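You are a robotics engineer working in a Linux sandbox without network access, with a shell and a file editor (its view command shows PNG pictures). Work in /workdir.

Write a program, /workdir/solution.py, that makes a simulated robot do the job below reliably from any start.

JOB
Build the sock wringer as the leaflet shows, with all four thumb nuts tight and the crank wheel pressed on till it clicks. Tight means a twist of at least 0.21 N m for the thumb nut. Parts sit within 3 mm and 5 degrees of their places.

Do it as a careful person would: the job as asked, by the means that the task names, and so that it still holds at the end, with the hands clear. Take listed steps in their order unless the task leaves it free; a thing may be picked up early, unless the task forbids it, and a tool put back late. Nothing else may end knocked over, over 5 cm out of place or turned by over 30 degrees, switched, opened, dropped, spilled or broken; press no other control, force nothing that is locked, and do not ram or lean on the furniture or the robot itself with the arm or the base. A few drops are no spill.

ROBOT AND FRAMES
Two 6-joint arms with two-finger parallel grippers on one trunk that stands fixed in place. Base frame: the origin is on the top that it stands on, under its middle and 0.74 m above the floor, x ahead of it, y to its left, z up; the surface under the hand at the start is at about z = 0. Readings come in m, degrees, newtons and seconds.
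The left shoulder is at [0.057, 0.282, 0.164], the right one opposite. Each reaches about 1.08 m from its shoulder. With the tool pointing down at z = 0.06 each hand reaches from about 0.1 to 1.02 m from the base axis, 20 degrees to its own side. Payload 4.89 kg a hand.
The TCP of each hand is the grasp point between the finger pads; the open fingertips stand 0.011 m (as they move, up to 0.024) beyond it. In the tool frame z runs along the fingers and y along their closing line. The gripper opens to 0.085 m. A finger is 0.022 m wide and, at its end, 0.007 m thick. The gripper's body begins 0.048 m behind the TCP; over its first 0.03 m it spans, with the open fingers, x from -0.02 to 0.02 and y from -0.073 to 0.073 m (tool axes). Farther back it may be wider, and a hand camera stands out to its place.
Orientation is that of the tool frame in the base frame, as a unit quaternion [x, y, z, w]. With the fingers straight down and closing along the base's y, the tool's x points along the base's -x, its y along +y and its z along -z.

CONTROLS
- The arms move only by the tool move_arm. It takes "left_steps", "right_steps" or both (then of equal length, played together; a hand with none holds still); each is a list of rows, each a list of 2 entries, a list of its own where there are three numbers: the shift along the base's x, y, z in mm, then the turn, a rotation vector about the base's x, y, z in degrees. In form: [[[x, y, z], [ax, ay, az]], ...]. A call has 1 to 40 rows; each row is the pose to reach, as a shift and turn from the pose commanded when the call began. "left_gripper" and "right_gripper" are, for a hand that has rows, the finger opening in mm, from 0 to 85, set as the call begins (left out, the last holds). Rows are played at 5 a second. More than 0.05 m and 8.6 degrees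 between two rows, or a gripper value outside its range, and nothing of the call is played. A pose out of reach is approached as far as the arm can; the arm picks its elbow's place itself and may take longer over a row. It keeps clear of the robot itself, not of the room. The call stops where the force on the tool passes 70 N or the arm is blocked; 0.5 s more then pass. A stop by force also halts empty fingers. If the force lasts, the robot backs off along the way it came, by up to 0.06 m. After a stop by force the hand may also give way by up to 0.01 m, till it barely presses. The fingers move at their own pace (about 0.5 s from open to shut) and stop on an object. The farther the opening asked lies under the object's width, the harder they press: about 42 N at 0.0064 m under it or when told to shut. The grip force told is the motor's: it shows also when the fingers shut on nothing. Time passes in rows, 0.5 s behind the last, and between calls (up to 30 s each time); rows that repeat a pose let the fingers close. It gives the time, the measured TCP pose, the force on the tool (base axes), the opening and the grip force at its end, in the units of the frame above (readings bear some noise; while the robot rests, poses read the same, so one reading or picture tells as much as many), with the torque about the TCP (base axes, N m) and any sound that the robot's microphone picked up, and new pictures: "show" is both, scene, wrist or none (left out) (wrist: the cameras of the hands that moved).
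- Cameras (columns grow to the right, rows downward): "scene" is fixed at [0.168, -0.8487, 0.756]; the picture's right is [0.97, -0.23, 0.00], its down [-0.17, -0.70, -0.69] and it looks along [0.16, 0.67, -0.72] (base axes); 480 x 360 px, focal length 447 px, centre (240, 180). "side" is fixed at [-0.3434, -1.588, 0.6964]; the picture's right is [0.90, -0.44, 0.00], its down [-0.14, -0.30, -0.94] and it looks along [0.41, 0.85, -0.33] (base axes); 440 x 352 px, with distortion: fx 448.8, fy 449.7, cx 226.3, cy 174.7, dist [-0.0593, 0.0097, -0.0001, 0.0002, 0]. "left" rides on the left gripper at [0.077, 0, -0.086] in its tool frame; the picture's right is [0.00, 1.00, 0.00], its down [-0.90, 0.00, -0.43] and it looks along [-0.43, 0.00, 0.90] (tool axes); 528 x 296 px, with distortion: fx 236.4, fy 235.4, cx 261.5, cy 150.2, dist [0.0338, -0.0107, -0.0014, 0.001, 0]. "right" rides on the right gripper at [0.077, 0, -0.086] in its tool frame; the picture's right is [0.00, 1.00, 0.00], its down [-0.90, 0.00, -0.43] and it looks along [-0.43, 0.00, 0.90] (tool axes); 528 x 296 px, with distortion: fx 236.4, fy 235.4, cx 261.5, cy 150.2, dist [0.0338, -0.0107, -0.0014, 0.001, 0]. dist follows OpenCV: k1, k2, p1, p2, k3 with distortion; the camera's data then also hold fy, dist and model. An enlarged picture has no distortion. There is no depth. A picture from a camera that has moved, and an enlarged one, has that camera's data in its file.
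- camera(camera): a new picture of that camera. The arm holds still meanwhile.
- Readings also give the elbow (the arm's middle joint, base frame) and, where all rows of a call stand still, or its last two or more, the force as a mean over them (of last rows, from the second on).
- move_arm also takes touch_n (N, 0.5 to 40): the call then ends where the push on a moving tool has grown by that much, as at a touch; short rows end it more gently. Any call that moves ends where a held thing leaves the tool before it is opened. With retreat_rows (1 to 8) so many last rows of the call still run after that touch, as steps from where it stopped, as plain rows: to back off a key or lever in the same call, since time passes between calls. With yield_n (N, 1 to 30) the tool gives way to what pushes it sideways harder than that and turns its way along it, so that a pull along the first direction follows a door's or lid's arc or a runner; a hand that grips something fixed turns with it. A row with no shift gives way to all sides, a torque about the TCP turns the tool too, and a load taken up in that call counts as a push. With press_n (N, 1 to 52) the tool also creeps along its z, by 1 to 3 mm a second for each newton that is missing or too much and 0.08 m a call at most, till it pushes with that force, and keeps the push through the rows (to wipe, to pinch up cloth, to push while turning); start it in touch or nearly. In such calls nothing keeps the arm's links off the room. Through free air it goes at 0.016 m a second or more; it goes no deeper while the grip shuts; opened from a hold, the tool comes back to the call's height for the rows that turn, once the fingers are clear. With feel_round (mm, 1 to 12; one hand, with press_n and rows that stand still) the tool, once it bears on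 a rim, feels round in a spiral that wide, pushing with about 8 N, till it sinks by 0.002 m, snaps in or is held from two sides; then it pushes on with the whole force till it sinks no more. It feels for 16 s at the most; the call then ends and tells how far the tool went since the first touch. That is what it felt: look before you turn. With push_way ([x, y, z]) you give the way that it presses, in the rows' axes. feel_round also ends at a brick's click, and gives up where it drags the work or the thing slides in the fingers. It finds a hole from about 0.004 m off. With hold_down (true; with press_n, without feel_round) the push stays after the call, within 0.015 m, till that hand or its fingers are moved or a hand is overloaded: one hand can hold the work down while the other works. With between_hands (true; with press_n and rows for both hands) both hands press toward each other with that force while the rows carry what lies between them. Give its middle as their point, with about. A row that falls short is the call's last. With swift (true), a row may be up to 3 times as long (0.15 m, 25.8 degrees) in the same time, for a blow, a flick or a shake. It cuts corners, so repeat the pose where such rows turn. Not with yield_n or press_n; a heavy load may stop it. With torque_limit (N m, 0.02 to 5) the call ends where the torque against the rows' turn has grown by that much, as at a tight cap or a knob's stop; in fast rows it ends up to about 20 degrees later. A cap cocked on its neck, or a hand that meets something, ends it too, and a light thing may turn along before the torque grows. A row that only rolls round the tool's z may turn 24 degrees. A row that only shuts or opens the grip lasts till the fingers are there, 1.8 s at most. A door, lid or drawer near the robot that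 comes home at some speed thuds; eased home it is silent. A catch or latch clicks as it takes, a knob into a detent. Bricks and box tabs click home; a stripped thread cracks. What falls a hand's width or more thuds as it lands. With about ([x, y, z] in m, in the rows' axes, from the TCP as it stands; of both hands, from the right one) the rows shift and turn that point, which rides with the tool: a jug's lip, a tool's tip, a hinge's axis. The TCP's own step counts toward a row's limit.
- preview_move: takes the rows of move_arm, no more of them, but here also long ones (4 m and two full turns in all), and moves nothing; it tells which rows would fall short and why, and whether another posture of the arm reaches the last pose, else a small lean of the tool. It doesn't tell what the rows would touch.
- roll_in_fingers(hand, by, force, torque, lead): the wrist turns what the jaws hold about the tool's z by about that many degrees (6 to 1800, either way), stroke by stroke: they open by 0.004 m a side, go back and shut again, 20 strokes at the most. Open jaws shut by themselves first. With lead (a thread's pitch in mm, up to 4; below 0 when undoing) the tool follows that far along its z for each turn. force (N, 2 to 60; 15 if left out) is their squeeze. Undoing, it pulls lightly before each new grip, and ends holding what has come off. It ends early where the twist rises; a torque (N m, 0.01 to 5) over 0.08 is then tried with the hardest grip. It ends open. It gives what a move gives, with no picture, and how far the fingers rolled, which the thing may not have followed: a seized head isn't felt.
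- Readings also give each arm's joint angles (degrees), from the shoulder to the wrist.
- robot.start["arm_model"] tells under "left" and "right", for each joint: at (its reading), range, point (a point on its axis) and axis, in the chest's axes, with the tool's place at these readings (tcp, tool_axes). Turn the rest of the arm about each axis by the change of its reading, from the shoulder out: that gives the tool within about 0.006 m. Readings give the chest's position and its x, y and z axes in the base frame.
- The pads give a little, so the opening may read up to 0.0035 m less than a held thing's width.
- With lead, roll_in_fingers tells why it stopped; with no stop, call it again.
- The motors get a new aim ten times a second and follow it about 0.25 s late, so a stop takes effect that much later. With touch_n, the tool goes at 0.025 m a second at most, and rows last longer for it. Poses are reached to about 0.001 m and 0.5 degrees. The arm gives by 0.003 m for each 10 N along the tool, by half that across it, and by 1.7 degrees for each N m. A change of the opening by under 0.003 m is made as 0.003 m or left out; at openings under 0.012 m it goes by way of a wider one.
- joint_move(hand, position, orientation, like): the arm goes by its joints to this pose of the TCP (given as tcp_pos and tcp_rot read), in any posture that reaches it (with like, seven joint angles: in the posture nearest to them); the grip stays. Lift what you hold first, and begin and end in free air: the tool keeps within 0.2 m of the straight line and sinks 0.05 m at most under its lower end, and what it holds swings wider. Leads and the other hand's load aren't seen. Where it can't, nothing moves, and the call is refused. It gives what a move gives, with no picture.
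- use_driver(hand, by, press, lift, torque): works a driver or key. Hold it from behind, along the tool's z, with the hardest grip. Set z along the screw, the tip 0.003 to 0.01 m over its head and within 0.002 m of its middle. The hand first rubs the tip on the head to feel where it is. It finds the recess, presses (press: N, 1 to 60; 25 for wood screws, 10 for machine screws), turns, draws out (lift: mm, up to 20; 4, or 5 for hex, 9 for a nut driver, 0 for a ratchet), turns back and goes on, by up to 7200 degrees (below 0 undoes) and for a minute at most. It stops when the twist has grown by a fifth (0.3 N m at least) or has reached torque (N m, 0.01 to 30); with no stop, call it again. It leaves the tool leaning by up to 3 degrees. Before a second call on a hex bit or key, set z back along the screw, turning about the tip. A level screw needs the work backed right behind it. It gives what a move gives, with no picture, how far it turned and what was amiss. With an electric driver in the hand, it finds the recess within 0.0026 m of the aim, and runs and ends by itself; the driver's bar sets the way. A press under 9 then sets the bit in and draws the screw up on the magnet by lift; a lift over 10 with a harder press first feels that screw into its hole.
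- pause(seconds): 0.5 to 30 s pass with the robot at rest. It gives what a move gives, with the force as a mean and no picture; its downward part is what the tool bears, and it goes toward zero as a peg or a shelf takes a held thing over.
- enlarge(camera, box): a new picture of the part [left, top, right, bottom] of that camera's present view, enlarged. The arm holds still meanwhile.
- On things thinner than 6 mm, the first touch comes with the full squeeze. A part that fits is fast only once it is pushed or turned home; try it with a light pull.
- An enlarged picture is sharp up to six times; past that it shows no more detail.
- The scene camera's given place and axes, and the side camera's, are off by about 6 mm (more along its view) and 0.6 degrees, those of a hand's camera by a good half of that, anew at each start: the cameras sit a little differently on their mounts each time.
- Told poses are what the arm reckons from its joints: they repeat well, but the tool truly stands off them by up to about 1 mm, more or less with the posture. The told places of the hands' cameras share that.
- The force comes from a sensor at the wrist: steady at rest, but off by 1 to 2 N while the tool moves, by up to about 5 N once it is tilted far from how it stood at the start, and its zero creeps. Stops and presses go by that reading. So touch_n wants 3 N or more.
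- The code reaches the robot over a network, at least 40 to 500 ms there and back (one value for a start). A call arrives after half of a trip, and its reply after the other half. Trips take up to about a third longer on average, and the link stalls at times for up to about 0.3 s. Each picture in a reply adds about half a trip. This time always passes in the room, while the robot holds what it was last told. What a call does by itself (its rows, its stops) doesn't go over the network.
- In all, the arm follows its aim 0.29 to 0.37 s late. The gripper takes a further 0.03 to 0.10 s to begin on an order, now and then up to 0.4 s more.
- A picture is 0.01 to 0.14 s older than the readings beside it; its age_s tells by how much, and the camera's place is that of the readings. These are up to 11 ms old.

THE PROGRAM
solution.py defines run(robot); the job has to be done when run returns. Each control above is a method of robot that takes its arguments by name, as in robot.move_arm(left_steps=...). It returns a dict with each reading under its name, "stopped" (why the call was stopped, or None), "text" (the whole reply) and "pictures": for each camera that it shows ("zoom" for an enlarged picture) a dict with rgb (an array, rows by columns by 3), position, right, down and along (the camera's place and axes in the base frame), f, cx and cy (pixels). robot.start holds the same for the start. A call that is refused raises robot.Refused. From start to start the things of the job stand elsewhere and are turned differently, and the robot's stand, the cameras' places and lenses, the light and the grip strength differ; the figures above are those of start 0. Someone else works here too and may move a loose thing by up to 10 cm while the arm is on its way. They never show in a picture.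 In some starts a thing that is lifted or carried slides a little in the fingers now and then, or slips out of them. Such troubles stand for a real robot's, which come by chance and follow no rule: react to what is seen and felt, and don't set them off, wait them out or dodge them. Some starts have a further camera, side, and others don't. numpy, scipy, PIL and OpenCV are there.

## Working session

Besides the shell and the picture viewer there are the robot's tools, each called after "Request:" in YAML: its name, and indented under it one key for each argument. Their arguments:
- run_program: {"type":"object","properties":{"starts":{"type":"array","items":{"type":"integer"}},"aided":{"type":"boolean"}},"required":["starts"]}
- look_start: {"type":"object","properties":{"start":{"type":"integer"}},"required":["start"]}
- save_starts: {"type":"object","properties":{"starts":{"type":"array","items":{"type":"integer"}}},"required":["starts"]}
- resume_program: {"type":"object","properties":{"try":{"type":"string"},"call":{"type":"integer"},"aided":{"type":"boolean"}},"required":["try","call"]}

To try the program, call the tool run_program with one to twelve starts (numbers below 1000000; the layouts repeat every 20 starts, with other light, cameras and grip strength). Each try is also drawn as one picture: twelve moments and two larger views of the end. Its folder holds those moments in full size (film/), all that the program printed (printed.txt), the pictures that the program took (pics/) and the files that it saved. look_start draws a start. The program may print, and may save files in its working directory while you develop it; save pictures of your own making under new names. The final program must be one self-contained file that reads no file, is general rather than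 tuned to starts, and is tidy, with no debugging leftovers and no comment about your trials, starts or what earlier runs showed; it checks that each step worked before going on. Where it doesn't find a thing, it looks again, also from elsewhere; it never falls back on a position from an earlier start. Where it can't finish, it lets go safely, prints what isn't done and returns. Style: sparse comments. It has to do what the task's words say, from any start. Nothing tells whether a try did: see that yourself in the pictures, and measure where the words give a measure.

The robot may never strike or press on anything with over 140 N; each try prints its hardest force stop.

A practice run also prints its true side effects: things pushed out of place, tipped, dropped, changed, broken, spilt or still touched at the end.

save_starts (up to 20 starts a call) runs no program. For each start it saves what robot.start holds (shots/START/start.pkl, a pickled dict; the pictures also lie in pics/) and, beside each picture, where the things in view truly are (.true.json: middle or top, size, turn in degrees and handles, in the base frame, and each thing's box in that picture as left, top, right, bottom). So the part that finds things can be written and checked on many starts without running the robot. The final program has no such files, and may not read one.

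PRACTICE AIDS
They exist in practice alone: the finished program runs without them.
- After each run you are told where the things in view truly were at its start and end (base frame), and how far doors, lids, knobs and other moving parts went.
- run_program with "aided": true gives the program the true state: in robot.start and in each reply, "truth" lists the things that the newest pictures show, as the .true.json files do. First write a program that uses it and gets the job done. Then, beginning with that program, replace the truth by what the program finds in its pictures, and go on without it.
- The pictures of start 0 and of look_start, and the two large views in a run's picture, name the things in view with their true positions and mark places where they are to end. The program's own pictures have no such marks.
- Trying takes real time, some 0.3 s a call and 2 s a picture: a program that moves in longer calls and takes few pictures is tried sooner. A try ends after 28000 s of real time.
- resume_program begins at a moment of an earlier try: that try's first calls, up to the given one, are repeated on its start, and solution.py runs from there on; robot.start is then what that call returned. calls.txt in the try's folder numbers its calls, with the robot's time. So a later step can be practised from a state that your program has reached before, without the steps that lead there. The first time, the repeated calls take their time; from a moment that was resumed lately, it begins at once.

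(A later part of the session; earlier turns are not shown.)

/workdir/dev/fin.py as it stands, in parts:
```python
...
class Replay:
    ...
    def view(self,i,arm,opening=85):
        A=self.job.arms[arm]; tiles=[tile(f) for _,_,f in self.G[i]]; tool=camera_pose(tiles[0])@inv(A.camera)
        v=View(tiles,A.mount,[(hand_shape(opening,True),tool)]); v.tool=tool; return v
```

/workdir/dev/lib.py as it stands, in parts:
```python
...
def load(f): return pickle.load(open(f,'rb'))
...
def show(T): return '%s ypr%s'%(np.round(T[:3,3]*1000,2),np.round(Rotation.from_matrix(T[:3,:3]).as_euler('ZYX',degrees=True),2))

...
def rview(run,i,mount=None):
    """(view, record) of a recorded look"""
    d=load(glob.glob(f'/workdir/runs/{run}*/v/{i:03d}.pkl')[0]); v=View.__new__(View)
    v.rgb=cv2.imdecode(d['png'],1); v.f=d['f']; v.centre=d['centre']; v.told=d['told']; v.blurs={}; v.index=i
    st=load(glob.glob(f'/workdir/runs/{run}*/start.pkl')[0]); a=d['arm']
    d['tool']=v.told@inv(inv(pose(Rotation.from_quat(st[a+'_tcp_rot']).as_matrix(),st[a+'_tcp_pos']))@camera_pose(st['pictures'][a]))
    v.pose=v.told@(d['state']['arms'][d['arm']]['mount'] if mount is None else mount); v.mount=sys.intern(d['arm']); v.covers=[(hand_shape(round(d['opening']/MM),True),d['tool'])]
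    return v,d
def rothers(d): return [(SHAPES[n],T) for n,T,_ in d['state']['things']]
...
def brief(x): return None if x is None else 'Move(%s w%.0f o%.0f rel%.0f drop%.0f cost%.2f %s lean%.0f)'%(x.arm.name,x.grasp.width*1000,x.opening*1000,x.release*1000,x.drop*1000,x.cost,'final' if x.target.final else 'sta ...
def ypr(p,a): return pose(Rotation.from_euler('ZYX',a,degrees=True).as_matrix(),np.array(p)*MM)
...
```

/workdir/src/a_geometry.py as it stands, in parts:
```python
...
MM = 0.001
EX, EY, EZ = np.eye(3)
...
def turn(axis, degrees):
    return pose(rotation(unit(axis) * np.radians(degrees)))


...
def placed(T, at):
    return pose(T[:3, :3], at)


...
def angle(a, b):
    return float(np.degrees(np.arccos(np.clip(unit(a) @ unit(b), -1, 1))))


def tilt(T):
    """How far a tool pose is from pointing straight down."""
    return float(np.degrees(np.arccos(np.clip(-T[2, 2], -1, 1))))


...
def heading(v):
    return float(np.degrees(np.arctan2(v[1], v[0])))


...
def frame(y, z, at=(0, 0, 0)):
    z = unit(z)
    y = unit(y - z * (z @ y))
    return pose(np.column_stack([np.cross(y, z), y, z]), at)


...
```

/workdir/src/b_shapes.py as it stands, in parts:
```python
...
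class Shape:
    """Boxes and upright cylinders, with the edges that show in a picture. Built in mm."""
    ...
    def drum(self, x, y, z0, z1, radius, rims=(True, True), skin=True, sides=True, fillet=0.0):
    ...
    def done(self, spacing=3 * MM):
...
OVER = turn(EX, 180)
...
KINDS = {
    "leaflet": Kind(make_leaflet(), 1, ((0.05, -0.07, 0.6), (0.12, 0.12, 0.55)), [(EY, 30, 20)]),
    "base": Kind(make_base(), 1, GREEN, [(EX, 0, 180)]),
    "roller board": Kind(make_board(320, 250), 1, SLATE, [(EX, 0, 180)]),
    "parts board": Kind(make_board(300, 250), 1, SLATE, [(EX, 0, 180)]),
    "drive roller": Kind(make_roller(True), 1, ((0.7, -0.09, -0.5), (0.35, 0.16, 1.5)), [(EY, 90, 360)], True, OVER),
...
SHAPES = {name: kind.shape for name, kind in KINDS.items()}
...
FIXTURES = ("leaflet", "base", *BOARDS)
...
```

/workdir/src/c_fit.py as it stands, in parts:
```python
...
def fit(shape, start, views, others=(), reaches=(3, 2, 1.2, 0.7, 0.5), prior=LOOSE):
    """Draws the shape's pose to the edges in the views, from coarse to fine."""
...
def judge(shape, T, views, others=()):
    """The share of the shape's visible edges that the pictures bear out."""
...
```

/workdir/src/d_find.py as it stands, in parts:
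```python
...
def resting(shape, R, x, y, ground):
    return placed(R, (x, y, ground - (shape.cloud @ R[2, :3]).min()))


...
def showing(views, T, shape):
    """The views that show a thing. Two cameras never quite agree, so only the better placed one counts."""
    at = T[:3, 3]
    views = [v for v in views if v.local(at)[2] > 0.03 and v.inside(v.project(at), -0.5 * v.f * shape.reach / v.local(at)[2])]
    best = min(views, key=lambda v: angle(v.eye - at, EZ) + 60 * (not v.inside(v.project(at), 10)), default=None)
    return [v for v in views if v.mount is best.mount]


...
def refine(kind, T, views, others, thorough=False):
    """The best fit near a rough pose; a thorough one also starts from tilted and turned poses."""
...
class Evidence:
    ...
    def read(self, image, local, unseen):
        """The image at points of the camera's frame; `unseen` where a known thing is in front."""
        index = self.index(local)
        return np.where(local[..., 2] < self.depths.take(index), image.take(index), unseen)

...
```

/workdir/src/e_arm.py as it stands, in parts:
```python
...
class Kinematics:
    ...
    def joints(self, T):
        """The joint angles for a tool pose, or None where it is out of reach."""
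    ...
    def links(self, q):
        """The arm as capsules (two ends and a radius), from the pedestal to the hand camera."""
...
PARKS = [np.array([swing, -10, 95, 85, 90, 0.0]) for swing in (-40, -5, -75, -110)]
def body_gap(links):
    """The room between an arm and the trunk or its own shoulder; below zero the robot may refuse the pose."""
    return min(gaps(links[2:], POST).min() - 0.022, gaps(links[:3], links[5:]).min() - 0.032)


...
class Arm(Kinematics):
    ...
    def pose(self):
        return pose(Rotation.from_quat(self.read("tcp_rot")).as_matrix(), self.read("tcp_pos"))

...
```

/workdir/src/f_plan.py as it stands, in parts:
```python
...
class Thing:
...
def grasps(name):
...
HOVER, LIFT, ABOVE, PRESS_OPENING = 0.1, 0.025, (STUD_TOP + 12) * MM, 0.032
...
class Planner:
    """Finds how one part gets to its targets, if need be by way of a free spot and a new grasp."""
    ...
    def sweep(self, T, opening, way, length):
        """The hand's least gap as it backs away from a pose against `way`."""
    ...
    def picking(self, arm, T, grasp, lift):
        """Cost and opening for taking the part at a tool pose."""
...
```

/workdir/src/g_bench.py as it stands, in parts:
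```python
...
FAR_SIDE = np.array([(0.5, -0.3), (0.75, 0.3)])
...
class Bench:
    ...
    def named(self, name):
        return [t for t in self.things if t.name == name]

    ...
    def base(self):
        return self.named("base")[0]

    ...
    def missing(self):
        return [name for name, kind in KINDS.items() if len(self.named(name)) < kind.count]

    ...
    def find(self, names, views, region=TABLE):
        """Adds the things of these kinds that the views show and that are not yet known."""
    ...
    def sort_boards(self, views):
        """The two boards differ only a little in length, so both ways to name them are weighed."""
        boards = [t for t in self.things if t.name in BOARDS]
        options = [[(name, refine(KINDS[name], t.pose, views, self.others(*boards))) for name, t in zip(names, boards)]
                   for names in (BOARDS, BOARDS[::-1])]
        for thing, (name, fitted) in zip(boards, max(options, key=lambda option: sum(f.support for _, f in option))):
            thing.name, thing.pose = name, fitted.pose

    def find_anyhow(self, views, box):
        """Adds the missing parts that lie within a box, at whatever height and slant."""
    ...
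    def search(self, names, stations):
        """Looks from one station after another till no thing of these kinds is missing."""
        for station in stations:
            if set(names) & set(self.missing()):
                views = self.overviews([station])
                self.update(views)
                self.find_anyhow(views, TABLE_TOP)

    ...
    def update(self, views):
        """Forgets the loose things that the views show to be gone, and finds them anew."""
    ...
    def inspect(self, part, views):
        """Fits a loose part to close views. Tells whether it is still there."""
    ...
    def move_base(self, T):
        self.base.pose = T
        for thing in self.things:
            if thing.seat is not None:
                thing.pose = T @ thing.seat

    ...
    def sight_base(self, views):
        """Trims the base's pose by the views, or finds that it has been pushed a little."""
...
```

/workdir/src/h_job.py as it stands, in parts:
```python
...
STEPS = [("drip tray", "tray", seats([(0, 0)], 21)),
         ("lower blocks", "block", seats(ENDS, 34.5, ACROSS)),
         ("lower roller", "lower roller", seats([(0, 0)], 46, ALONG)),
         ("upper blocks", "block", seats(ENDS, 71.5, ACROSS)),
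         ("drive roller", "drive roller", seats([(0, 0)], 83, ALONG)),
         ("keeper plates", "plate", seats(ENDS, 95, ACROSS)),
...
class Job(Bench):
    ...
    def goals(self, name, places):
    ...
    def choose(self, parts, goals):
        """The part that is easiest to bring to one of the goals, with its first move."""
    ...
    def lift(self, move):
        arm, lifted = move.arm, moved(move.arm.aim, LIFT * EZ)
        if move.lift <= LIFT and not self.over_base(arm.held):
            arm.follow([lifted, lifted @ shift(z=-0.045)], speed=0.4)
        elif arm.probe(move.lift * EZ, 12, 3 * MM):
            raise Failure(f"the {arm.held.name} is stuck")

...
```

```bash
cd /workdir; sed -n 1,24p src/b_shapes.py; sed -n 40,110p src/b_shapes.py; grep "drive roller" runs/037_start120/log.txt | cut -c1-200 | head -20
```

```text
# ---------------------------------------------------------------- models of the parts

class Shape:
    """Boxes and upright cylinders, with the edges that show in a picture. Built in mm."""

    def __init__(self, step):
        self.step = step
        self.boxes, self.drums, self.outlines = [], [], []
        self.rows, self.skin_rows = [], []

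    def line(self, a, b, n1, n2=None, weight=1.0, fillet=0.0):
        a, b = np.array(a, float), np.array(b, float)
        count = max(2, round(np.linalg.norm(b - a) / self.step))
        n2 = n1 if n2 is None else n2
        for t in (np.arange(count) + 0.5) / count:
            self.rows.append([*(a + t * (b - a)) * MM, *unit(b - a), *n1, *n2, weight, fillet * MM])

    def ring(self, centre, radius, face, wall=True, weight=1.0, fillet=0.0):
        count = max(14, round(2 * np.pi * radius / self.step))
        for a in np.arange(count) * 2 * np.pi / count:
            out = np.array([np.cos(a), np.sin(a), 0])
            self.rows.append([*(centre + radius * out) * MM, *np.cross(EZ, out), *face * EZ,
                              *(out if wall else face * EZ), weight, fillet * MM])

    def drum(self, x, y, z0, z1, radius, rims=(True, True), skin=True, sides=True, fillet=0.0):
        self.drums.append((np.array([x, y, (z0 + z1) / 2]) * MM, radius * MM, (z1 - z0) / 2 * MM))
        for z, face, drawn in ((z0, -1, rims[0]), (z1, 1, rims[1])):
            if drawn:
                self.ring(np.array([x, y, z]), radius, face, fillet=fillet)
        if sides:
            self.outline(x, y, z0 + fillet, z1 - fillet, radius, radius)
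        if skin:
            for a in np.radians(np.arange(0, 360, 30)):
                out = np.array([np.cos(a), np.sin(a), 0])
                for z in self.spread((z1 - z0) / 2):
                    self.skin_rows.append([*([x, y, (z0 + z1) / 2 + z] + radius * out) * MM, *out])
                for (z, face), r in itertools.product(((z0, -1), (z1, 1)), (0.6, 0.8)):
                    self.skin_rows.append([*([x, y, z] + r * radius * out) * MM, *face * EZ])

    def outline(self, x, y, z0, z1, r0, r1, weight=1.0):
        count = max(2, round((z1 - z0) / self.step))
        for t in (np.arange(count) + 0.5) / count:
            self.outlines.append([x * MM, y * MM, (z0 + t * (z1 - z0)) * MM, (r0 + t * (r1 - r0)) * MM,
                                  (r1 - r0) / (z1 - z0), weight])

    def holes(self, places, heights, radius, weight=1.0):
        for (x, y), (z, face) in itertools.product(places, zip(heights, (-1, 1))):
            self.ring(np.array([x, y, z]), radius, face, wall=False, weight=weight)

    def spread(self, half):
        count = max(2, round(half / self.step))
        return ((np.arange(count) + 0.5) / count * 2 - 1) * half

    def done(self, spacing=3 * MM):
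        self.rows = np.array(self.rows).reshape(-1, 14)
        self.outlines = np.array(self.outlines).reshape(-1, 6)
        skin = np.array(self.skin_rows).reshape(-1, 6)
        self.skin, self.skin_normals = skin[:, :3], skin[:, 3:]
        cloud = []
        for centre, half in self.boxes:
            grid = np.stack(np.meshgrid(*[np.linspace(-h, h, int(2 * h / spacing) + 2) for h in half]), -1)
            grid = grid.reshape(-1, 3)
            cloud.append(centre + grid[(np.abs(grid) > half - 1e-6).any(1)])
        for centre, radius, half in self.drums:
            heights = np.linspace(-half, half, int(2 * half / spacing) + 2)
            radii = np.linspace(0, radius, int(radius / spacing) + 2)[:-1]
            for r, z in [(radius, z) for z in heights] + list(itertools.product(radii, (-half, half))):
                a = np.linspace(0, 2 * np.pi, int(2 * np.pi * r / spacing) + 2, endpoint=False)
                cloud.append(centre + np.column_stack([r * np.cos(a), r * np.sin(a), np.full(len(a), z)]))
        self.cloud = np.vstack(cloud)
        self.reach = np.linalg.norm(self.cloud, axis=1).max()
        self.low, self.high = self.cloud.min(0), self.cloud.max(0)
        return self

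    def depth(self, points):
        """Signed distance of points (own frame) from the surface."""
        best = np.full(points.shape[:-1], np.inf)
        x, y, z = np.moveaxis(points, -1, 0)
        for centre, half in self.boxes:
            a, b, c = np.abs(x - centre[0]) - half[0], np.abs(y - centre[1]) - half[1], np.abs(z - centre[2]) - half[2]
            outside = np.sqrt(np.maximum(a, 0) ** 2 + np.maximum(b, 0) ** 2 + np.maximum(c, 0) ** 2)
            best = np.minimum(best, outside + np.minimum(np.maximum(np.maximum(a, b), c), 0))
        for centre, radius, half in self.drums:
            a, b = np.hypot(x - centre[0], y - centre[1]) - radius, np.abs(z - centre[2]) - half
            best = np.minimum(best, np.hypot(np.maximum(a, 0), np.maximum(b, 0)) + np.minimum(np.maximum(a, b), 0))
        return best

    def hides(self, points, eye, grow):
        """Which points (own frame) are hidden from the eye by this shape, grown by a margin."""
        ray = eye - points
        ray = np.where(np.abs(ray) < 1e-9, 1e-9, ray)
        hidden = np.zeros(len(points), bool)
        for centre, half in self.boxes:
            a, b = (centre - half - grow - points) / ray, (centre + half + grow - points) / ray
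            hidden |= np.maximum(np.minimum(a, b).max(1), 0) < np.minimum(np.maximum(a, b).min(1), 1)
  48   40.3 detect drive roller [4, 5, 6, 7] 1.3s [Fit(0.79/0.97 n274 [ 290.7 -425.    25.9] ypr[-168.9   89.2  -79. ])]
 265  383.4 advance drive roller ..
 265  383.4   choose -> [drive roller[ 290.7 -425.    25.9] ypr[-89.9  90.    0. ], Move(right w36 o48 rel48 drop0 cost0.91 final lean0 at [ 340.7 -141.5   83. ] ypr[ 7.  82.5 90. ])] 0.9s
 265  383.4   approach drive roller[ 290.7 -425.    25.9] ypr[-89.9  90.    0. ] Move(right w36 o48 rel48 drop0 cost0.91 final lean0 at [ 340.7 -141.5   83. ] ypr[ 7.  82.5 90. ]) ..
 275  400.9     refine inspect drive roller [42, 43] Fit(0.83/0.99 n252 [ 290.4 -425.1   26.5] ypr[ 12.7  88.1 102.7]) d[-0.36 -0.13  0.56] r[ 0.43 -1.9  -0.11]
 275  400.9     choose -> [drive roller[ 290.3 -425.4   25.9] ypr[ 90.  90. 180.], Move(right w36 o48 rel48 drop0 cost0.91 final lean0 at [ 340.7 -141.5   83. ] ypr[ 7.  82.5 90. ])] 0.8s
 276  400.9   take drive roller[ 290.3 -425.4   25.9] ypr[ 90.  90. 180.] Move(right w36 o48 rel48 drop0 cost0.91 final lean0 at [ 340.7 -141.5   83. ] ypr[ 7.  82.5 90. ])
 285  418.6     fit check_hold drive roller [44] sup 0.86 n78 d[ 0.11 -0.49 -0.01] r[-0.    0.15  0.02]
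 297  427.9     fit check_hold drive roller [46] sup 0.83 n78 d[-0.24  0.52 -0.03] r[-0.    0.08 -0.03]
 309  441.0     verify drive roller[ 340.7 -141.8   82.9] ypr[ 7.1 82.5 90. ] ..
 309  441.0       refine verify drive roller [48] Fit(0.68/0.99 n134 [ 339.9 -140.6   90.2] ypr[ 43.2  80.8 126.4]) d[-0.76  1.22  7.33] r[5.4  0.75 0.05]
 809 1867.0 END drive roller 0.98 d[-0.08 -0.12 -0.32] r[  -1.7    23.47 -178.15]
```

```bash
cd /workdir; cat > dev/t95.py <<'E'
exec(open('/workdir/dev/fin.py').read())
import re
def make_long_end():
    s = Shape(1)
    s.drum(0, 0, 91.5, 94.5, 7, skin=False)
    s.drum(0, 0, 96, 107, 3.9, rims=(False, True), skin=False, fillet=1.5)
    return s.done()
def make2():
    s = Shape(1)
    s.drum(0, 0, 96, 106, 3.9, rims=(False, False), skin=False)
    return s.done()
E1,E2=make_long_end(),make2(); kind=KINDS['drive roller']
def test(T,views,others):
    others=[*others,(SHAPES['lower roller'],T)]; o=[]
    for E in (E1,E2):
        a,b=(judge(E,U,views,others) for U in (T,T@OVER)); o.append('%.2f(%d)/%.2f(%d)%s'%(a.support,a.count,b.support,b.count,' <<<<' if b.support>a.support else ''))
    return '  '.join(o)
if __name__=='__main__':
  R=Replay('045_start172')
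  for idx in ((49,50),(68,69),(87,88)):
    vs=[R.view(i,'right',48) for i in idx]; T=fit(kind.shape,frame(EX,-EY,(0.2915,-0.2735,0.026)),vs,(),(6,4,2,1.2,0.7,0.5)).pose; print(idx,test(T,vs,()))
  job=R.job; job.things=[Thing('base',placed(turn(EZ,-91.5),(0.343,0.0172,0)))]
  for _,n,places in STEPS[:4]: job.things+=[Thing(n,job.base.pose@s,s) for s in places]
  for idx,arm in (((93,),'right'),((94,96),'left'),((101,),'left')):
    vs=[R.view(i,arm,48) for i in idx]; T=fit(kind.shape,job.base.pose@STEPS[4][2][0]@OVER,vs,job.others(),(6,4,2,1.2,0.7,0.5)).pose; print(idx,test(T,vs,job.others()))
  for r in sorted(sum((glob.glob(f'runs/{a}*') for a in sys.argv[1:]),[])):
    run=os.path.basename(r); L=open(r+'/log.txt').read().split('\n'); out=[]
    for k,l in enumerate(L):
        m=re.search(r'(refine inspect|refine verify|detect) drive roller \[([\d, ]+)\].*?Fit\(\S+ n\d+ \[([^\]]+)\] ypr\[([^\]]+)\]',l)
        if not m: continue
        ids=[int(x) for x in m[2].split(',')]; vs=[rview(run,i) for i in ids]; views=[v for v,_ in vs]
        T=ypr([float(x) for x in m[3].split()],[float(x) for x in m[4].split()]); others=[o for o in rothers(vs[-1][1]) if o[0] is not kind.shape]
        views=showing(views,T,kind.shape); T=fit(kind.shape,T,views,others,(1.5,1,0.6)).pose
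        out.append(m[1].split()[-1][0]+' '+test(T,views,others))
    print(run,*out,sep=' | ',flush=True)
E
timeout 500 python3 dev/t95.py 035 036 037
```

```text
(49, 50) 0.43(73)/0.09(86)  0.00(0)/0.03(20) <<<<
(68, 69) 0.52(84)/0.09(54)  0.52(20)/0.00(0)
(87, 88) 0.59(84)/0.12(53)  0.52(20)/0.00(0)
(93,) 0.25(60)/0.12(12)  0.11(20)/0.00(0)
(94, 96) 0.46(78)/0.11(61)  0.27(8)/0.00(20)
(101,) 0.61(44)/0.08(61)  0.22(4)/0.00(20)
035_start62 | d 0.50(160)/0.12(192)  0.54(40)/0.10(40)
035_start68 | d 0.61(175)/0.10(192)  0.69(40)/0.04(40)
035_start70
035_start72 | d 0.08(195)/0.51(157) <<<<  0.02(40)/0.62(40) <<<< | i 0.64(84)/0.08(85)  0.79(7)/0.04(20) | v 0.41(16)/0.13(55)  0.00(0)/0.04(20) <<<<
035_start74 | d 0.49(155)/0.09(174)  0.32(40)/0.02(40)
035_start75 | d 0.58(171)/0.06(193)  0.49(40)/0.02(40) | i 0.50(92)/0.04(85)  0.51(24)/0.01(20) | v 0.76(39)/0.16(64)  0.47(4)/0.11(20)
035_start76 | d 0.48(162)/0.14(190)  0.44(40)/0.13(40)
035_start79 | d 0.51(160)/0.10(192)  0.57(40)/0.05(40)
035_start85
035_start87
035_start98 | d 0.51(173)/0.13(193)  0.50(40)/0.05(40)
036_start101 | d 0.50(173)/0.07(192)  0.34(40)/0.04(40) | i 0.53(85)/0.06(89)  0.34(20)/0.03(22) | v 0.18(53)/0.05(46)  0.14(20)/0.01(5) | i 0.65(64)/0.05(125)  0.61(20)/0.03(25) | v 0.53(66)/0.08(38)  0.39(20)/0.00(0) | i 0.53(66)/0.05(113)  0.36(20)/0.04(28) | v 0.54(60)/0.04(39)  0.30(20)/0.01(6)
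036_start105 | d 0.54(155)/0.09(173)  0.40(40)/0.03(40) | i 0.64(83)/0.01(78)  0.47(20)/0.01(8) | v 0.61(58)/0.01(17)  0.52(20)/0.00(0) | i 0.53(62)/0.04(90)  0.45(20)/0.00(4) | v 0.63(61)/0.02(33)  0.52(20)/0.00(0)
036_start107 | d 0.53(168)/0.13(191)  0.51(40)/0.14(40) | i 0.60(83)/0.08(111)  0.50(20)/0.08(28) | v 0.19(49)/0.06(44)  0.25(20)/0.00(0)
036_start118 | d 0.58(162)/0.06(193)  0.40(40)/0.02(40) | i 0.55(83)/0.04(96)  0.42(20)/0.01(18) | v 0.57(57)/0.02(35)  0.58(20)/0.01(6)
036_start82 | d 0.55(160)/0.08(191)  0.37(40)/0.02(40) | i 0.67(84)/0.03(98)  0.58(20)/0.01(22) | v 0.65(57)/0.02(40)  0.58(20)/0.02(7)
036_start88 | d 0.52(174)/0.13(192)  0.59(40)/0.06(40) | i 0.60(84)/0.09(102)  0.45(20)/0.08(24) | v 0.57(62)/0.09(45)  0.51(20)/0.06(10)
036_start90 | d 0.43(168)/0.06(189)  0.43(40)/0.04(40) | i 0.55(84)/0.02(85)  0.35(20)/0.01(18) | v 0.55(61)/0.02(37)  0.47(20)/0.00(0)
036_start94 | d 0.13(191)/0.48(160) <<<<  0.05(40)/0.38(40) <<<< | i 0.43(103)/0.09(82)  0.28(27)/0.01(20) | i 0.52(190)/0.09(130)  0.33(48)/0.03(32) | v 0.49(53)/0.04(52)  0.24(20)/0.05(10) | i 0.54(63)/0.07(116)  0.53(20)/0.04(26) | v 0.57(50)/0.05(39)  0.40(20)/0.02(6)
036_start96 | d 0.58(171)/0.14(190)  0.62(40)/0.11(40) | i 0.70(86)/0.04(78)  0.59(20)/0.03(7) | v 0.48(57)/0.06(26)  0.42(20)/0.00(0)
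036_start99 | d 0.11(192)/0.54(160) <<<<  0.10(40)/0.41(40) <<<< | i 0.39(91)/0.08(86)  0.15(22)/0.03(20) | i 0.53(177)/0.10(129)  0.41(42)/0.04(30) | v 0.50(61)/0.06(42)  0.43(20)/0.07(8)
037_start116 | d 0.42(172)/0.10(192)  0.41(40)/0.10(40) | i 0.66(83)/0.06(116)  0.38(20)/0.07(34) | v 0.32(48)/0.07(44)  0.13(20)/0.04(4)
037_start120 | d 0.57(174)/0.09(192)  0.52(40)/0.02(40) | i 0.70(94)/0.03(94)  0.48(20)/0.01(16) | v 0.46(51)/0.17(44)  0.24(20)/0.00(0)
037_start123 | d 0.58(172)/0.07(193)  0.45(40)/0.02(40) | i 0.65(83)/0.04(92)  0.28(20)/0.02(22) | v 0.68(59)/0.02(41)  0.60(20)/0.01(8)
037_start124 | d 0.09(190)/0.52(159) <<<<  0.06(40)/0.50(40) <<<< | i 0.61(84)/0.04(89)  0.63(20)/0.04(20) | i 0.45(124)/0.08(188)  0.59(28)/0.03(40) | v 0.50(41)/0.14(59)  0.52(6)/0.04(20)
037_start126 | d 0.60(171)/0.09(192)  0.68(40)/0.05(40) | i 0.71(85)/0.05(95)  0.61(20)/0.03(18) | v 0.45(57)/0.05(37)  0.41(20)/0.00(0) | i 0.43(61)/0.04(102)  0.56(20)/0.05(26) | v 0.48(56)/0.05(37)  0.43(20)/0.00(0) | i 0.39(65)/0.05(106)  0.37(20)/0.03(29) | v 0.45(58)/0.05(37)  0.34(20)/0.00(0)
037_start129 | d 0.08(175)/0.38(148) <<<<  0.03(40)/0.43(40) <<<< | i 0.40(56)/0.09(84)  0.08(4)/0.01(20) | i 0.45(138)/0.07(122)  0.43(24)/0.01(20) | v 0.16(49)/0.03(23)  0.10(20)/0.00(0) | i 0.40(62)/0.11(105)  0.29(20)/0.01(13) | v 0.36(51)/0.02(4)  0.26(20)/0.00(0)
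037_start131 | d 0.63(143)/0.10(159)  0.56(40)/0.06(30) | i 0.63(84)/0.04(58)  0.40(20)/0.01(5) | v 0.00(0)/0.58(56) <<<<  0.00(0)/0.42(20) <<<< | i 0.59(62)/0.03(101)  0.57(20)/0.01(9) | v 0.00(0)/0.51(55) <<<<  0.00(0)/0.33(20) <<<< | i 0.48(58)/0.05(86)  0.44(20)/0.01(6) | v 0.52(58)/0.05(16)  0.34(20)/0.00(0)
037_start133 | d 0.58(172)/0.07(193)  0.41(40)/0.02(40) | i 0.62(84)/0.03(94)  0.28(20)/0.02(19) | v 0.51(59)/0.02(37)  0.44(20)/0.00(0)
037_start135 | d 0.37(174)/0.08(192)  0.54(40)/0.06(40) | i 0.42(112)/0.11(84)  0.65(26)/0.01(20) | v 0.52(49)/0.10(63)  0.68(14)/0.17(20)
037_start137 | d 0.59(172)/0.08(191)  0.57(40)/0.04(40) | i 0.68(84)/0.03(78)  0.43(20)/0.01(6) | v 0.54(62)/0.02(37)  0.48(20)/0.00(0)
037_start138 | d 0.61(159)/0.06(192)  0.51(40)/0.02(40) | i 0.66(84)/0.02(79)  0.42(20)/0.02(8) | v 0.56(55)/0.05(17)  0.51(20)/0.00(0)
037_start49 | d 0.09(313)/0.52(175) <<<<  0.03(60)/0.62(40) <<<< | i 0.53(97)/0.02(121)  0.59(20)/0.01(34) | v 0.40(51)/0.10(54)  0.18(20)/0.01(14) | i 0.60(66)/0.08(129)  0.64(20)/0.01(30) | i 0.40(117)/0.08(188)  0.56(34)/0.01(48) | v 0.68(54)/0.08(57)  0.86(14)/0.00(20)
```

```bash
cd /workdir; cat >> dev/fin.py <<'E'
def surveyed(run):
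    R=Replay(run); job=R.job; cache=f'/workdir/data/things_{run}.pkl'
    if os.path.exists(cache): job.things=[Thing(*t) for t in load(cache)]
    else:
        job.find(['leaflet'],[R.view(2,'right')],FAR_SIDE); views=[R.view(i,a) for i,a in zip(range(3,7),('right','right','left','left'))]
        job.find(FIXTURES,views); job.sort_boards(views); job.find(job.missing(),views)
        pickle.dump([(t.name,t.pose) for t in job.things],open(cache,'wb'))
    for a in job.arms.values(): a.readings[a.name+'_joint angles']=np.insert(PARKS[0],2,0)
    return R,job
def seat_upto(job,name,keep=0):
    for _,n,places in STEPS:
        if n==name: break
        for seat in places:
            part=next((t for t in job.named(n) if t.loose),None)
            if part is None: part=Thing(n,seat); job.things.append(part)
            part.seat=seat; part.pose=job.base.pose@seat
E
cat > dev/t96.py <<'E'
exec(open('/workdir/dev/fin.py').read())
R,job=surveyed('045_start171')
for t in job.things: print(t.name,show(t.pose))
job.things=[t for t in job.things if t.name!='block']; seat_upto(job,'drive roller')
part=max((t for t in job.named('block') if t.seat[2,3]>0.05),key=lambda t:t.pose[1,3]); part.seat=None
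places=STEPS[3][2]
for idx in ((45,46),(47,48),(49,50),(51,52)):
  for arm in ('left','right'):
    vs=[R.view(i,arm,49) for i in idx]
    part.pose=max((refine(KINDS['block'],resting(part.shape,turn(EZ,yaw)@turn(EX,90),0.463,0.001,0),vs,()) for yaw in range(0,360,20)),key=lambda f:f.score).pose
    job.inspect(part,vs); _,m=job.choose([part],job.goals('block',places)); print(idx,arm,'%.2f'%judge(part.shape,part.pose,vs).support,show(part.pose),brief(m),flush=True)
    for a in job.arms.values():
        keep=job.arms; job.arms={a.name:a}; print('      only',a.name,brief(job.choose([part],job.goals('block',places))[1])); job.arms=keep
E
timeout 570 python3 dev/t96.py
```

```text
right pads 0.8615127281984427
left pads 0.901948724543979
leaflet [ 599.82 -126.38  129.1 ] ypr[ 0. 30.  0.]
base [ 390.69 -140.39   -0.  ] ypr[55.16 -0.   -0.  ]
roller board [ 349.   -434.69    4.  ] ypr[-0.04  0.    0.  ]
parts board [344.4  154.25   4.  ] ypr[-0.03  0.    0.  ]
drive roller [ 290.84 -425.21   25.87] ypr[-90.04  90.     0.  ]
lower roller [ 222.69 -425.19   25.9 ] ypr[-90.02  90.    -0.  ]
bridge [ 378.33 -425.07   13.  ] ypr[-90.05  -0.     0.  ]
tray [ 477.37 -385.24   13.  ] ypr[-90.06  -0.    -0.  ]
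block [445.49 180.87  26.5 ] ypr[-0.03 -0.   -0.  ]
block [455.54 146.09  26.5 ] ypr[-0.19 -0.   -0.  ]
block [463.74  -0.03   9.  ] ypr[ 9.85 -0.   90.  ]
block [378.43 313.71   9.  ] ypr[-168.42    0.     90.  ]
crank [ 461.58 -516.36   26.  ] ypr[-86.18  -0.     0.  ]
nut [161.04 273.78   7.5 ] ypr[-0.  0. -0.]
nut [223.08 123.92  15.5 ] ypr[-0.  0.  0.]
nut [274.11 273.71  15.5 ] ypr[-0.  0. -0.]
nut [209.93 259.9   15.5 ] ypr[ 0. -0. -0.]
spring [431.43 236.9   16.  ] ypr[ 0. -0.  0.]
spring [379.37 154.99  16.  ] ypr[ 0. -0. -0.]
spring [488.56  75.97  16.  ] ypr[0. 0. 0.]
spring [378.31   9.55   8.88] ypr[ 94.22  90.   180.  ]
plate [471.55 277.74  13.59] ypr[75.34  0.8  -4.5 ]
plate [345.29  93.94  13.  ] ypr[-90.02  -0.    -0.  ]
(45, 46) left 0.20 [463.08   1.12   5.73] ypr[-179.84    3.41   89.4 ] Move(left w37 o49 rel49 drop0 cost4.64 stage lean0)
      only right Move(right w37 o49 rel49 drop0 cost4.66 stage lean0)
      only left Move(left w37 o49 rel49 drop0 cost4.64 stage lean0)
(45, 46) right 0.81 [463.54   1.18   9.  ] ypr[ 9.83  0.   90.  ] Move(left w80 o85 rel85 drop0 cost4.09 stage lean0)
      only right Move(right w80 o85 rel85 drop0 cost4.34 stage lean0)
      only left Move(left w80 o85 rel85 drop0 cost4.09 stage lean0)
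(47, 48) left 0.85 [463.51  -0.1    9.  ] ypr[-170.09    0.    -90.  ] Move(left w37 o49 rel49 drop0 cost4.06 stage lean0)
      only right Move(right w37 o49 rel49 drop0 cost4.07 stage lean0)
      only left Move(left w37 o49 rel49 drop0 cost4.06 stage lean0)
(47, 48) right 0.85 [466.78  -3.72  18.34] ypr[-169.67    0.32  -89.6 ] Move(right w37 o49 rel49 drop0 cost3.82 stage lean0)
      only right Move(right w37 o49 rel49 drop0 cost3.82 stage lean0)
      only left Move(left w37 o49 rel49 drop0 cost3.80 stage lean0)
(49, 50) left 0.20 [456.98  -4.15  16.93] ypr[-169.77    8.78  -96.21] Move(right w37 o49 rel49 drop0 cost4.48 stage lean15)
      only right Move(right w37 o49 rel49 drop0 cost4.48 stage lean15)
      only left Move(left w37 o49 rel49 drop0 cost4.52 stage lean15)
(49, 50) right 0.87 [463.53   0.88   9.  ] ypr[ 9.89  0.   90.  ] Move(right w37 o49 rel49 drop0 cost4.26 stage lean0)
      only right Move(right w37 o49 rel49 drop0 cost4.26 stage lean0)
      only left Move(left w37 o49 rel49 drop0 cost4.33 stage lean0)
(51, 52) left 0.80 [463.76  -0.12   9.  ] ypr[ 9.93  0.   90.  ] Move(right w37 o49 rel49 drop0 cost4.07 stage lean0)
      only right Move(right w37 o49 rel49 drop0 cost4.07 stage lean0)
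      only left Move(left w37 o49 rel49 drop0 cost4.15 stage lean0)
(51, 52) right 0.82 [467.05  -3.89  17.94] ypr[-169.63    0.39  -89.5 ] Move(right w37 o49 rel49 drop0 cost3.82 stage lean0)
      only right Move(right w37 o49 rel49 drop0 cost3.82 stage lean0)
      only left Move(left w37 o49 rel49 drop0 cost3.80 stage lean0)
```

```bash
cd /workdir; grep -n "def make_crank" -A16 src/b_shapes.py; grep -n "def resting" -A8 src/*.py; cat dev/t62.py; cat dev/t63.py
```

```text
264:def make_crank():
265-    s = Shape(3)
266-    s.drum(0, 0, -6, 6, 26.9, fillet=1.3)
267-    s.drum(0, 0, -18, -6, 10, rims=(True, False), skin=False)
268-    s.drum(18, 0, 6, 28.3, 5.3, rims=(False, False), skin=False, sides=False)
269-    s.outline(18, 0, 7, 25, 5.2, 6.3, 2)
270-    s.ring(np.array([18, 0, 28.3]), 6.3, 1, weight=2, fillet=3)
271-    return s.done()
272-
273-
274-def make_board(length, width):
275-    s = Shape(12)
276-    s.box((0, 0, 0), (length, width, BOARD))
277-    s.done(0.05)
278-    s.boxes = [(np.array([0, 0, BOARD / 2 - 50]) * MM, np.array([length / 2, width / 2, 50]) * MM)]
279-    return s
280-
src/d_find.py:10:def resting(shape, R, x, y, ground):
src/d_find.py-11-    return placed(R, (x, y, ground - (shape.cloud @ R[2, :3]).min()))
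src/d_find.py-12-
src/d_find.py-13-
src/d_find.py-14-def edge_field(view, shrink):
src/d_find.py-15-    """Each pixel's edge strength, as a complex number that points at twice the edge's angle."""
src/d_find.py-16-    image = cv2.resize(view.rgb, None, fx=shrink, fy=shrink, interpolation=cv2.INTER_AREA)
src/d_find.py-17-    image = cv2.GaussianBlur(image.astype(np.float32), (0, 0), 0.8)
src/d_find.py-18-    slopes = cv2.Sobel(image, -1, 1, 0) / 4 + 1j * cv2.Sobel(image, -1, 0, 1) / 4
"""dry run: every way a dropped part may come to lie"""
exec(open('/workdir/dev/lib.py').read())
def settle(job,name,T):
    a=angle(T[:3,2],EZ); to={'nut':37 if 5<a<73 else 90 if 73<=a<113 else a,'crank':36 if 5<a<77 else a}.get(name,a)
    if abs(to-a)>1: T=turn(np.cross(EZ,T[:3,2]),to-a)@T if False else placed(turn(np.cross(EZ,T[:3,2]),to-a)@T,T[:3,3])
    return levelled(name,resting(SHAPES[name],T,*T[:2,3],job.ground(*T[:2,3])))
def dry(job,part,places):
    seq=[]; name=part.name
    for n in range(6):
        t=time.time(); _,m=job.choose([part],job.goals(name,places))
        if m is None: return seq+['FAIL']
        seq.append('%s%.0f:%.0f>%.0f %s%.0f(%.0fs)'%(m.arm.name[0],m.grasp.width*1000,tilt(part.pose@m.grasp.pose),tilt(m.target.pose@m.grasp.pose),'F' if m.target.final else 'S',angle(m.target.pose[:3,2],EZ),time.time()-t))
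        if m.target.final: return seq
        part.pose=settle(job,name,m.target.pose); part.setbacks.append('moved')
    return seq+['LOOP']
LIES={'nut':[turn(EY,a) for a in (37,90,180)],'spring':[turn(EY,90)],'plate':[turn(EX,90),turn(EX,180)],'block':[turn(EX,90),turn(EX,180),turn(EY,90)],
      'crank':[turn(EY,36)@turn(EZ,s) for s in (0,90,180)]+[turn(EY,90),turn(EY,153)],'tray':[np.eye(4)],'bridge':[np.eye(4),turn(EX,163)],'lower roller':[ALONG],'drive roller':[ALONG]}
def scene(name):
    job=first_job('034_start67'); all_=job.things; job.things=[t for t in all_ if t.name in FIXTURES]
    for _,n,places in STEPS:
        if n==name: break
        job.things+=[Thing(n,job.base.pose@s,s) for s in places]
    return job,places
if __name__=='__main__':
  for name in sys.argv[1:]:
    for R in LIES[name]:
        for (x,y),yaw in (((.338,.128),20),((.25,-.12),200),((.36,-.34),110)):
            job,places=scene(name); part=Thing(name,levelled(name,resting(SHAPES[name],turn(EZ,yaw)@R,x,y,job.ground(np.float64(x),np.float64(y))))); job.things.append(part)
            print(name,'tilt %.0f'%angle(R[:3,2],EZ),(x,y),' | '.join(dry(job,part,places)),flush=True)
"""dry run of the whole job on the 20 layouts"""
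exec(open('/workdir/dev/t62.py').read().split("if __name__")[0])
def whole(job,only=None):
    out=[]
    while job.undone()[0][1]:
        title,name,places=job.undone()[0]; seq=[]
        for n in range(8):
            t=time.time(); parts=[t for t in job.named(name) if t.loose]
            if not parts or only and name not in only:
                seat=job.vacant(name,places)[0]; part=parts[0] if parts else Thing(name,seat); job.things+=[part]*(not parts); part.seat=seat; part.pose=job.base.pose@seat; break
            goals=job.goals(name,places); part,m=job.choose(parts,goals)
            if m is None:
                seq.append('FAIL'+str([show(p.pose) for p in parts])); part=parts[0]; part.seat=goals[0].seat; part.pose=goals[0].pose; break
            T=part.pose@m.grasp.pose
            if not m.target.final or m.cost>3 or name=='nut' and m.cost>1.5: seq.append('(%.0f,%.0f) %s%.0f %.0f>%.0f c%.1f %s%.0f>%.0f %.0fs'%(*part.pose[:2,3]*1000,m.arm.name[0],m.grasp.width*1000,tilt(T),tilt(m.target.pose@m.grasp.pose),m.cost,'F' if m.target.final else 'S',angle(part.pose[:3,2],EZ),angle(m.target.pose[:3,2],EZ),time.time()-t))
            if m.target.final and name=='nut':
                part.pose=moved(shift(*m.target.pose[:3,3]),.0055*EZ); _,m2=job.choose([part],goals)
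                if m2 is None or m2.cost>1.5: seq.append('REGRIP '+str(brief(m2)))
            part.pose,part.seat=(m.target.pose,m.target.seat) if m.target.final else (settle(job,name,m.target.pose),None); part.setbacks.append('moved')
            if m.target.final: break
        else:
            seq.append('LOOP'); part.seat=goals[0].seat; part.pose=goals[0].pose
        if seq: out.append(name+': '+' | '.join(seq))
    return out
if __name__=='__main__':
  for s in map(int,sys.argv[2:]):
    job=first_job('034_start67'); leaf=job.named('leaflet'); job.things=[Thing(n,T) for n,T in load(f'/workdir/data/scene{s}.pkl')]
    for t in job.things:
        if t.loose: t.pose=levelled(t.name,resting(t.shape,t.pose,*t.pose[:2,3],job.ground(*t.pose[:2,3]))) if t.name=='nut' else t.pose
    if not job.named('leaflet'): job.things+=leaf
    t=time.time(); o=whole(job,None if sys.argv[1]=='all' else sys.argv[1].split(',')); print(s,'%.0fs'%(time.time()-t),' || '.join(o),flush=True)
```

```bash
cd /workdir; cat > dev/t97.py <<'E'
exec(open('/workdir/dev/fin.py').read())
def scene172():
    R,job=surveyed('045_start172'); job.things=[t for t in job.things if t.name in FIXTURES]; seat_upto(job,'crank')
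    cache='/workdir/data/p172.pkl'
    if not os.path.exists(cache):
        views=[R.view(i,'right') for i in range(181,185)]; job.sight_base(views); job.update(views); job.find_anyhow(views,np.array([(0.2,-0.25,0),(0.45,0,0.16)]))
        pickle.dump((job.base.pose,job.named('crank')[0].pose),open(cache,'wb')); job.things.remove(job.named('crank')[0])
    B,T=load(cache); job.move_base(B); part=Thing('crank',T); job.things.append(part); return R,job,part,STEPS[9][2]
def scene169():
    R,job=surveyed('045_start169'); job.things=[t for t in job.things if t.name in FIXTURES]; seat_upto(job,'crank'); job.things.remove(job.named('nut')[0])
    cache='/workdir/data/p169.pkl'
    if not os.path.exists(cache):
        views=[R.view(i,'left') for i in range(146,149)]; job.find(['nut'],views); job.find_anyhow(views,np.array([(0,-0.1,0),(0.2,0.1,0.1)]))
        pickle.dump([t.pose for t in job.named('nut') if t.loose][0],open(cache,'wb')); job.things=[t for t in job.things if not t.loose]
    part=Thing('nut',load(cache)); job.things.append(part); return R,job,part,STEPS[8][2]
if __name__=='__main__':
  for sc in (scene172,scene169):
    R,job,part,places=sc(); print(part.name,show(part.pose),'tilt',angle(part.pose[:3,2],EZ),'base',show(job.base.pose))
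    goals=job.goals(part.name,places); P=Planner(job.arms.values(),part,job.things,goals); lift=P.lift(part.pose); print('lift',lift)
    for a in job.arms.values():
        rows=[]
        for g in grasps(part.name):
            T=part.pose@g.pose
            if tilt(T)<85:
                q=a.joints(T); rows.append((P.picking(a,T,g,lift)[0],tilt(T),g.width,None if q is None else body_gap(a.links(q)),P.sweep(T,round(g.width/MM)+6,T[:3,2],HOVER),heading(T[:3,2])))
        ok=[r for r in rows if r[0]<np.inf]; print(a.name,len(rows),'feasible',len(ok),np.round(sorted(ok)[:4],3))
        print('  best body gap',np.round(sorted([r for r in rows if r[3] is not None and r[4]>0],key=lambda r:-r[3])[:5],3))
    print(brief(job.choose([part],goals)[1]))
E
timeout 570 python3 dev/t97.py
```

```text
crank [ 344.78 -129.47   18.59] ypr[ 48.71 -29.41 177.31] tilt 150.4775982299376 base [342.2   16.81   0.07] ypr[88.36  0.    0.  ]
lift 0.025
right 536 feasible 15 [[ 0.234 14.623  0.054  0.083  0.004 38.352]
 [ 0.284 16.15   0.054  0.081  0.005 24.897]
 [ 0.316 16.15   0.054  0.08   0.004 24.897]
 [ 0.353 19.041  0.054  0.074  0.004 16.342]]
  best body gap [[ 0.234 14.623  0.054  0.083  0.004 38.352]
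 [ 0.879 14.623  0.054  0.083  0.001 38.352]
 [ 2.701 14.979  0.054  0.082  0.001 53.487]
 [ 1.507 14.979  0.054  0.082  0.001 53.487]
 [ 0.284 16.15   0.054  0.081  0.005 24.897]]
left 536 feasible 19 [[ 0.874 14.623  0.054  0.106  0.004 38.352]
 [ 0.894 29.522  0.054  0.078  0.005 43.236]
 [ 0.936 16.15   0.054  0.105  0.005 24.897]
 [ 0.939 29.522  0.054  0.078  0.004 43.236]]
  best body gap [[ 0.874 14.623  0.054  0.106  0.004 38.352]
 [ 0.936 16.15   0.054  0.105  0.005 24.897]
 [ 1.511 14.623  0.054  0.105  0.001 38.352]
 [ 0.962 16.15   0.054  0.105  0.004 24.897]
 [ 1.62  14.979  0.054  0.104  0.001 53.487]]
None
right pads 0.861850609860497
left pads 0.8493018263761111
Traceback (most recent call last):
  File "/workdir/dev/t97.py", line 18, in <module>
    R,job,part,places=sc(); print(part.name,show(part.pose),'tilt',angle(part.pose[:3,2],EZ),'base',show(job.base.pose))
                      ~~^^
  File "/workdir/dev/t97.py", line 14, in scene169
    pickle.dump([t.pose for t in job.named('nut') if t.loose][0],open(cache,'wb')); job.things=[t for t in job.things if not t.loose]
                ~~~~~~~~~~~~~~~~~~~~~~~~~~~~~~~~~~~~~~~~~~~~~^^^
IndexError: list index out of range
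```

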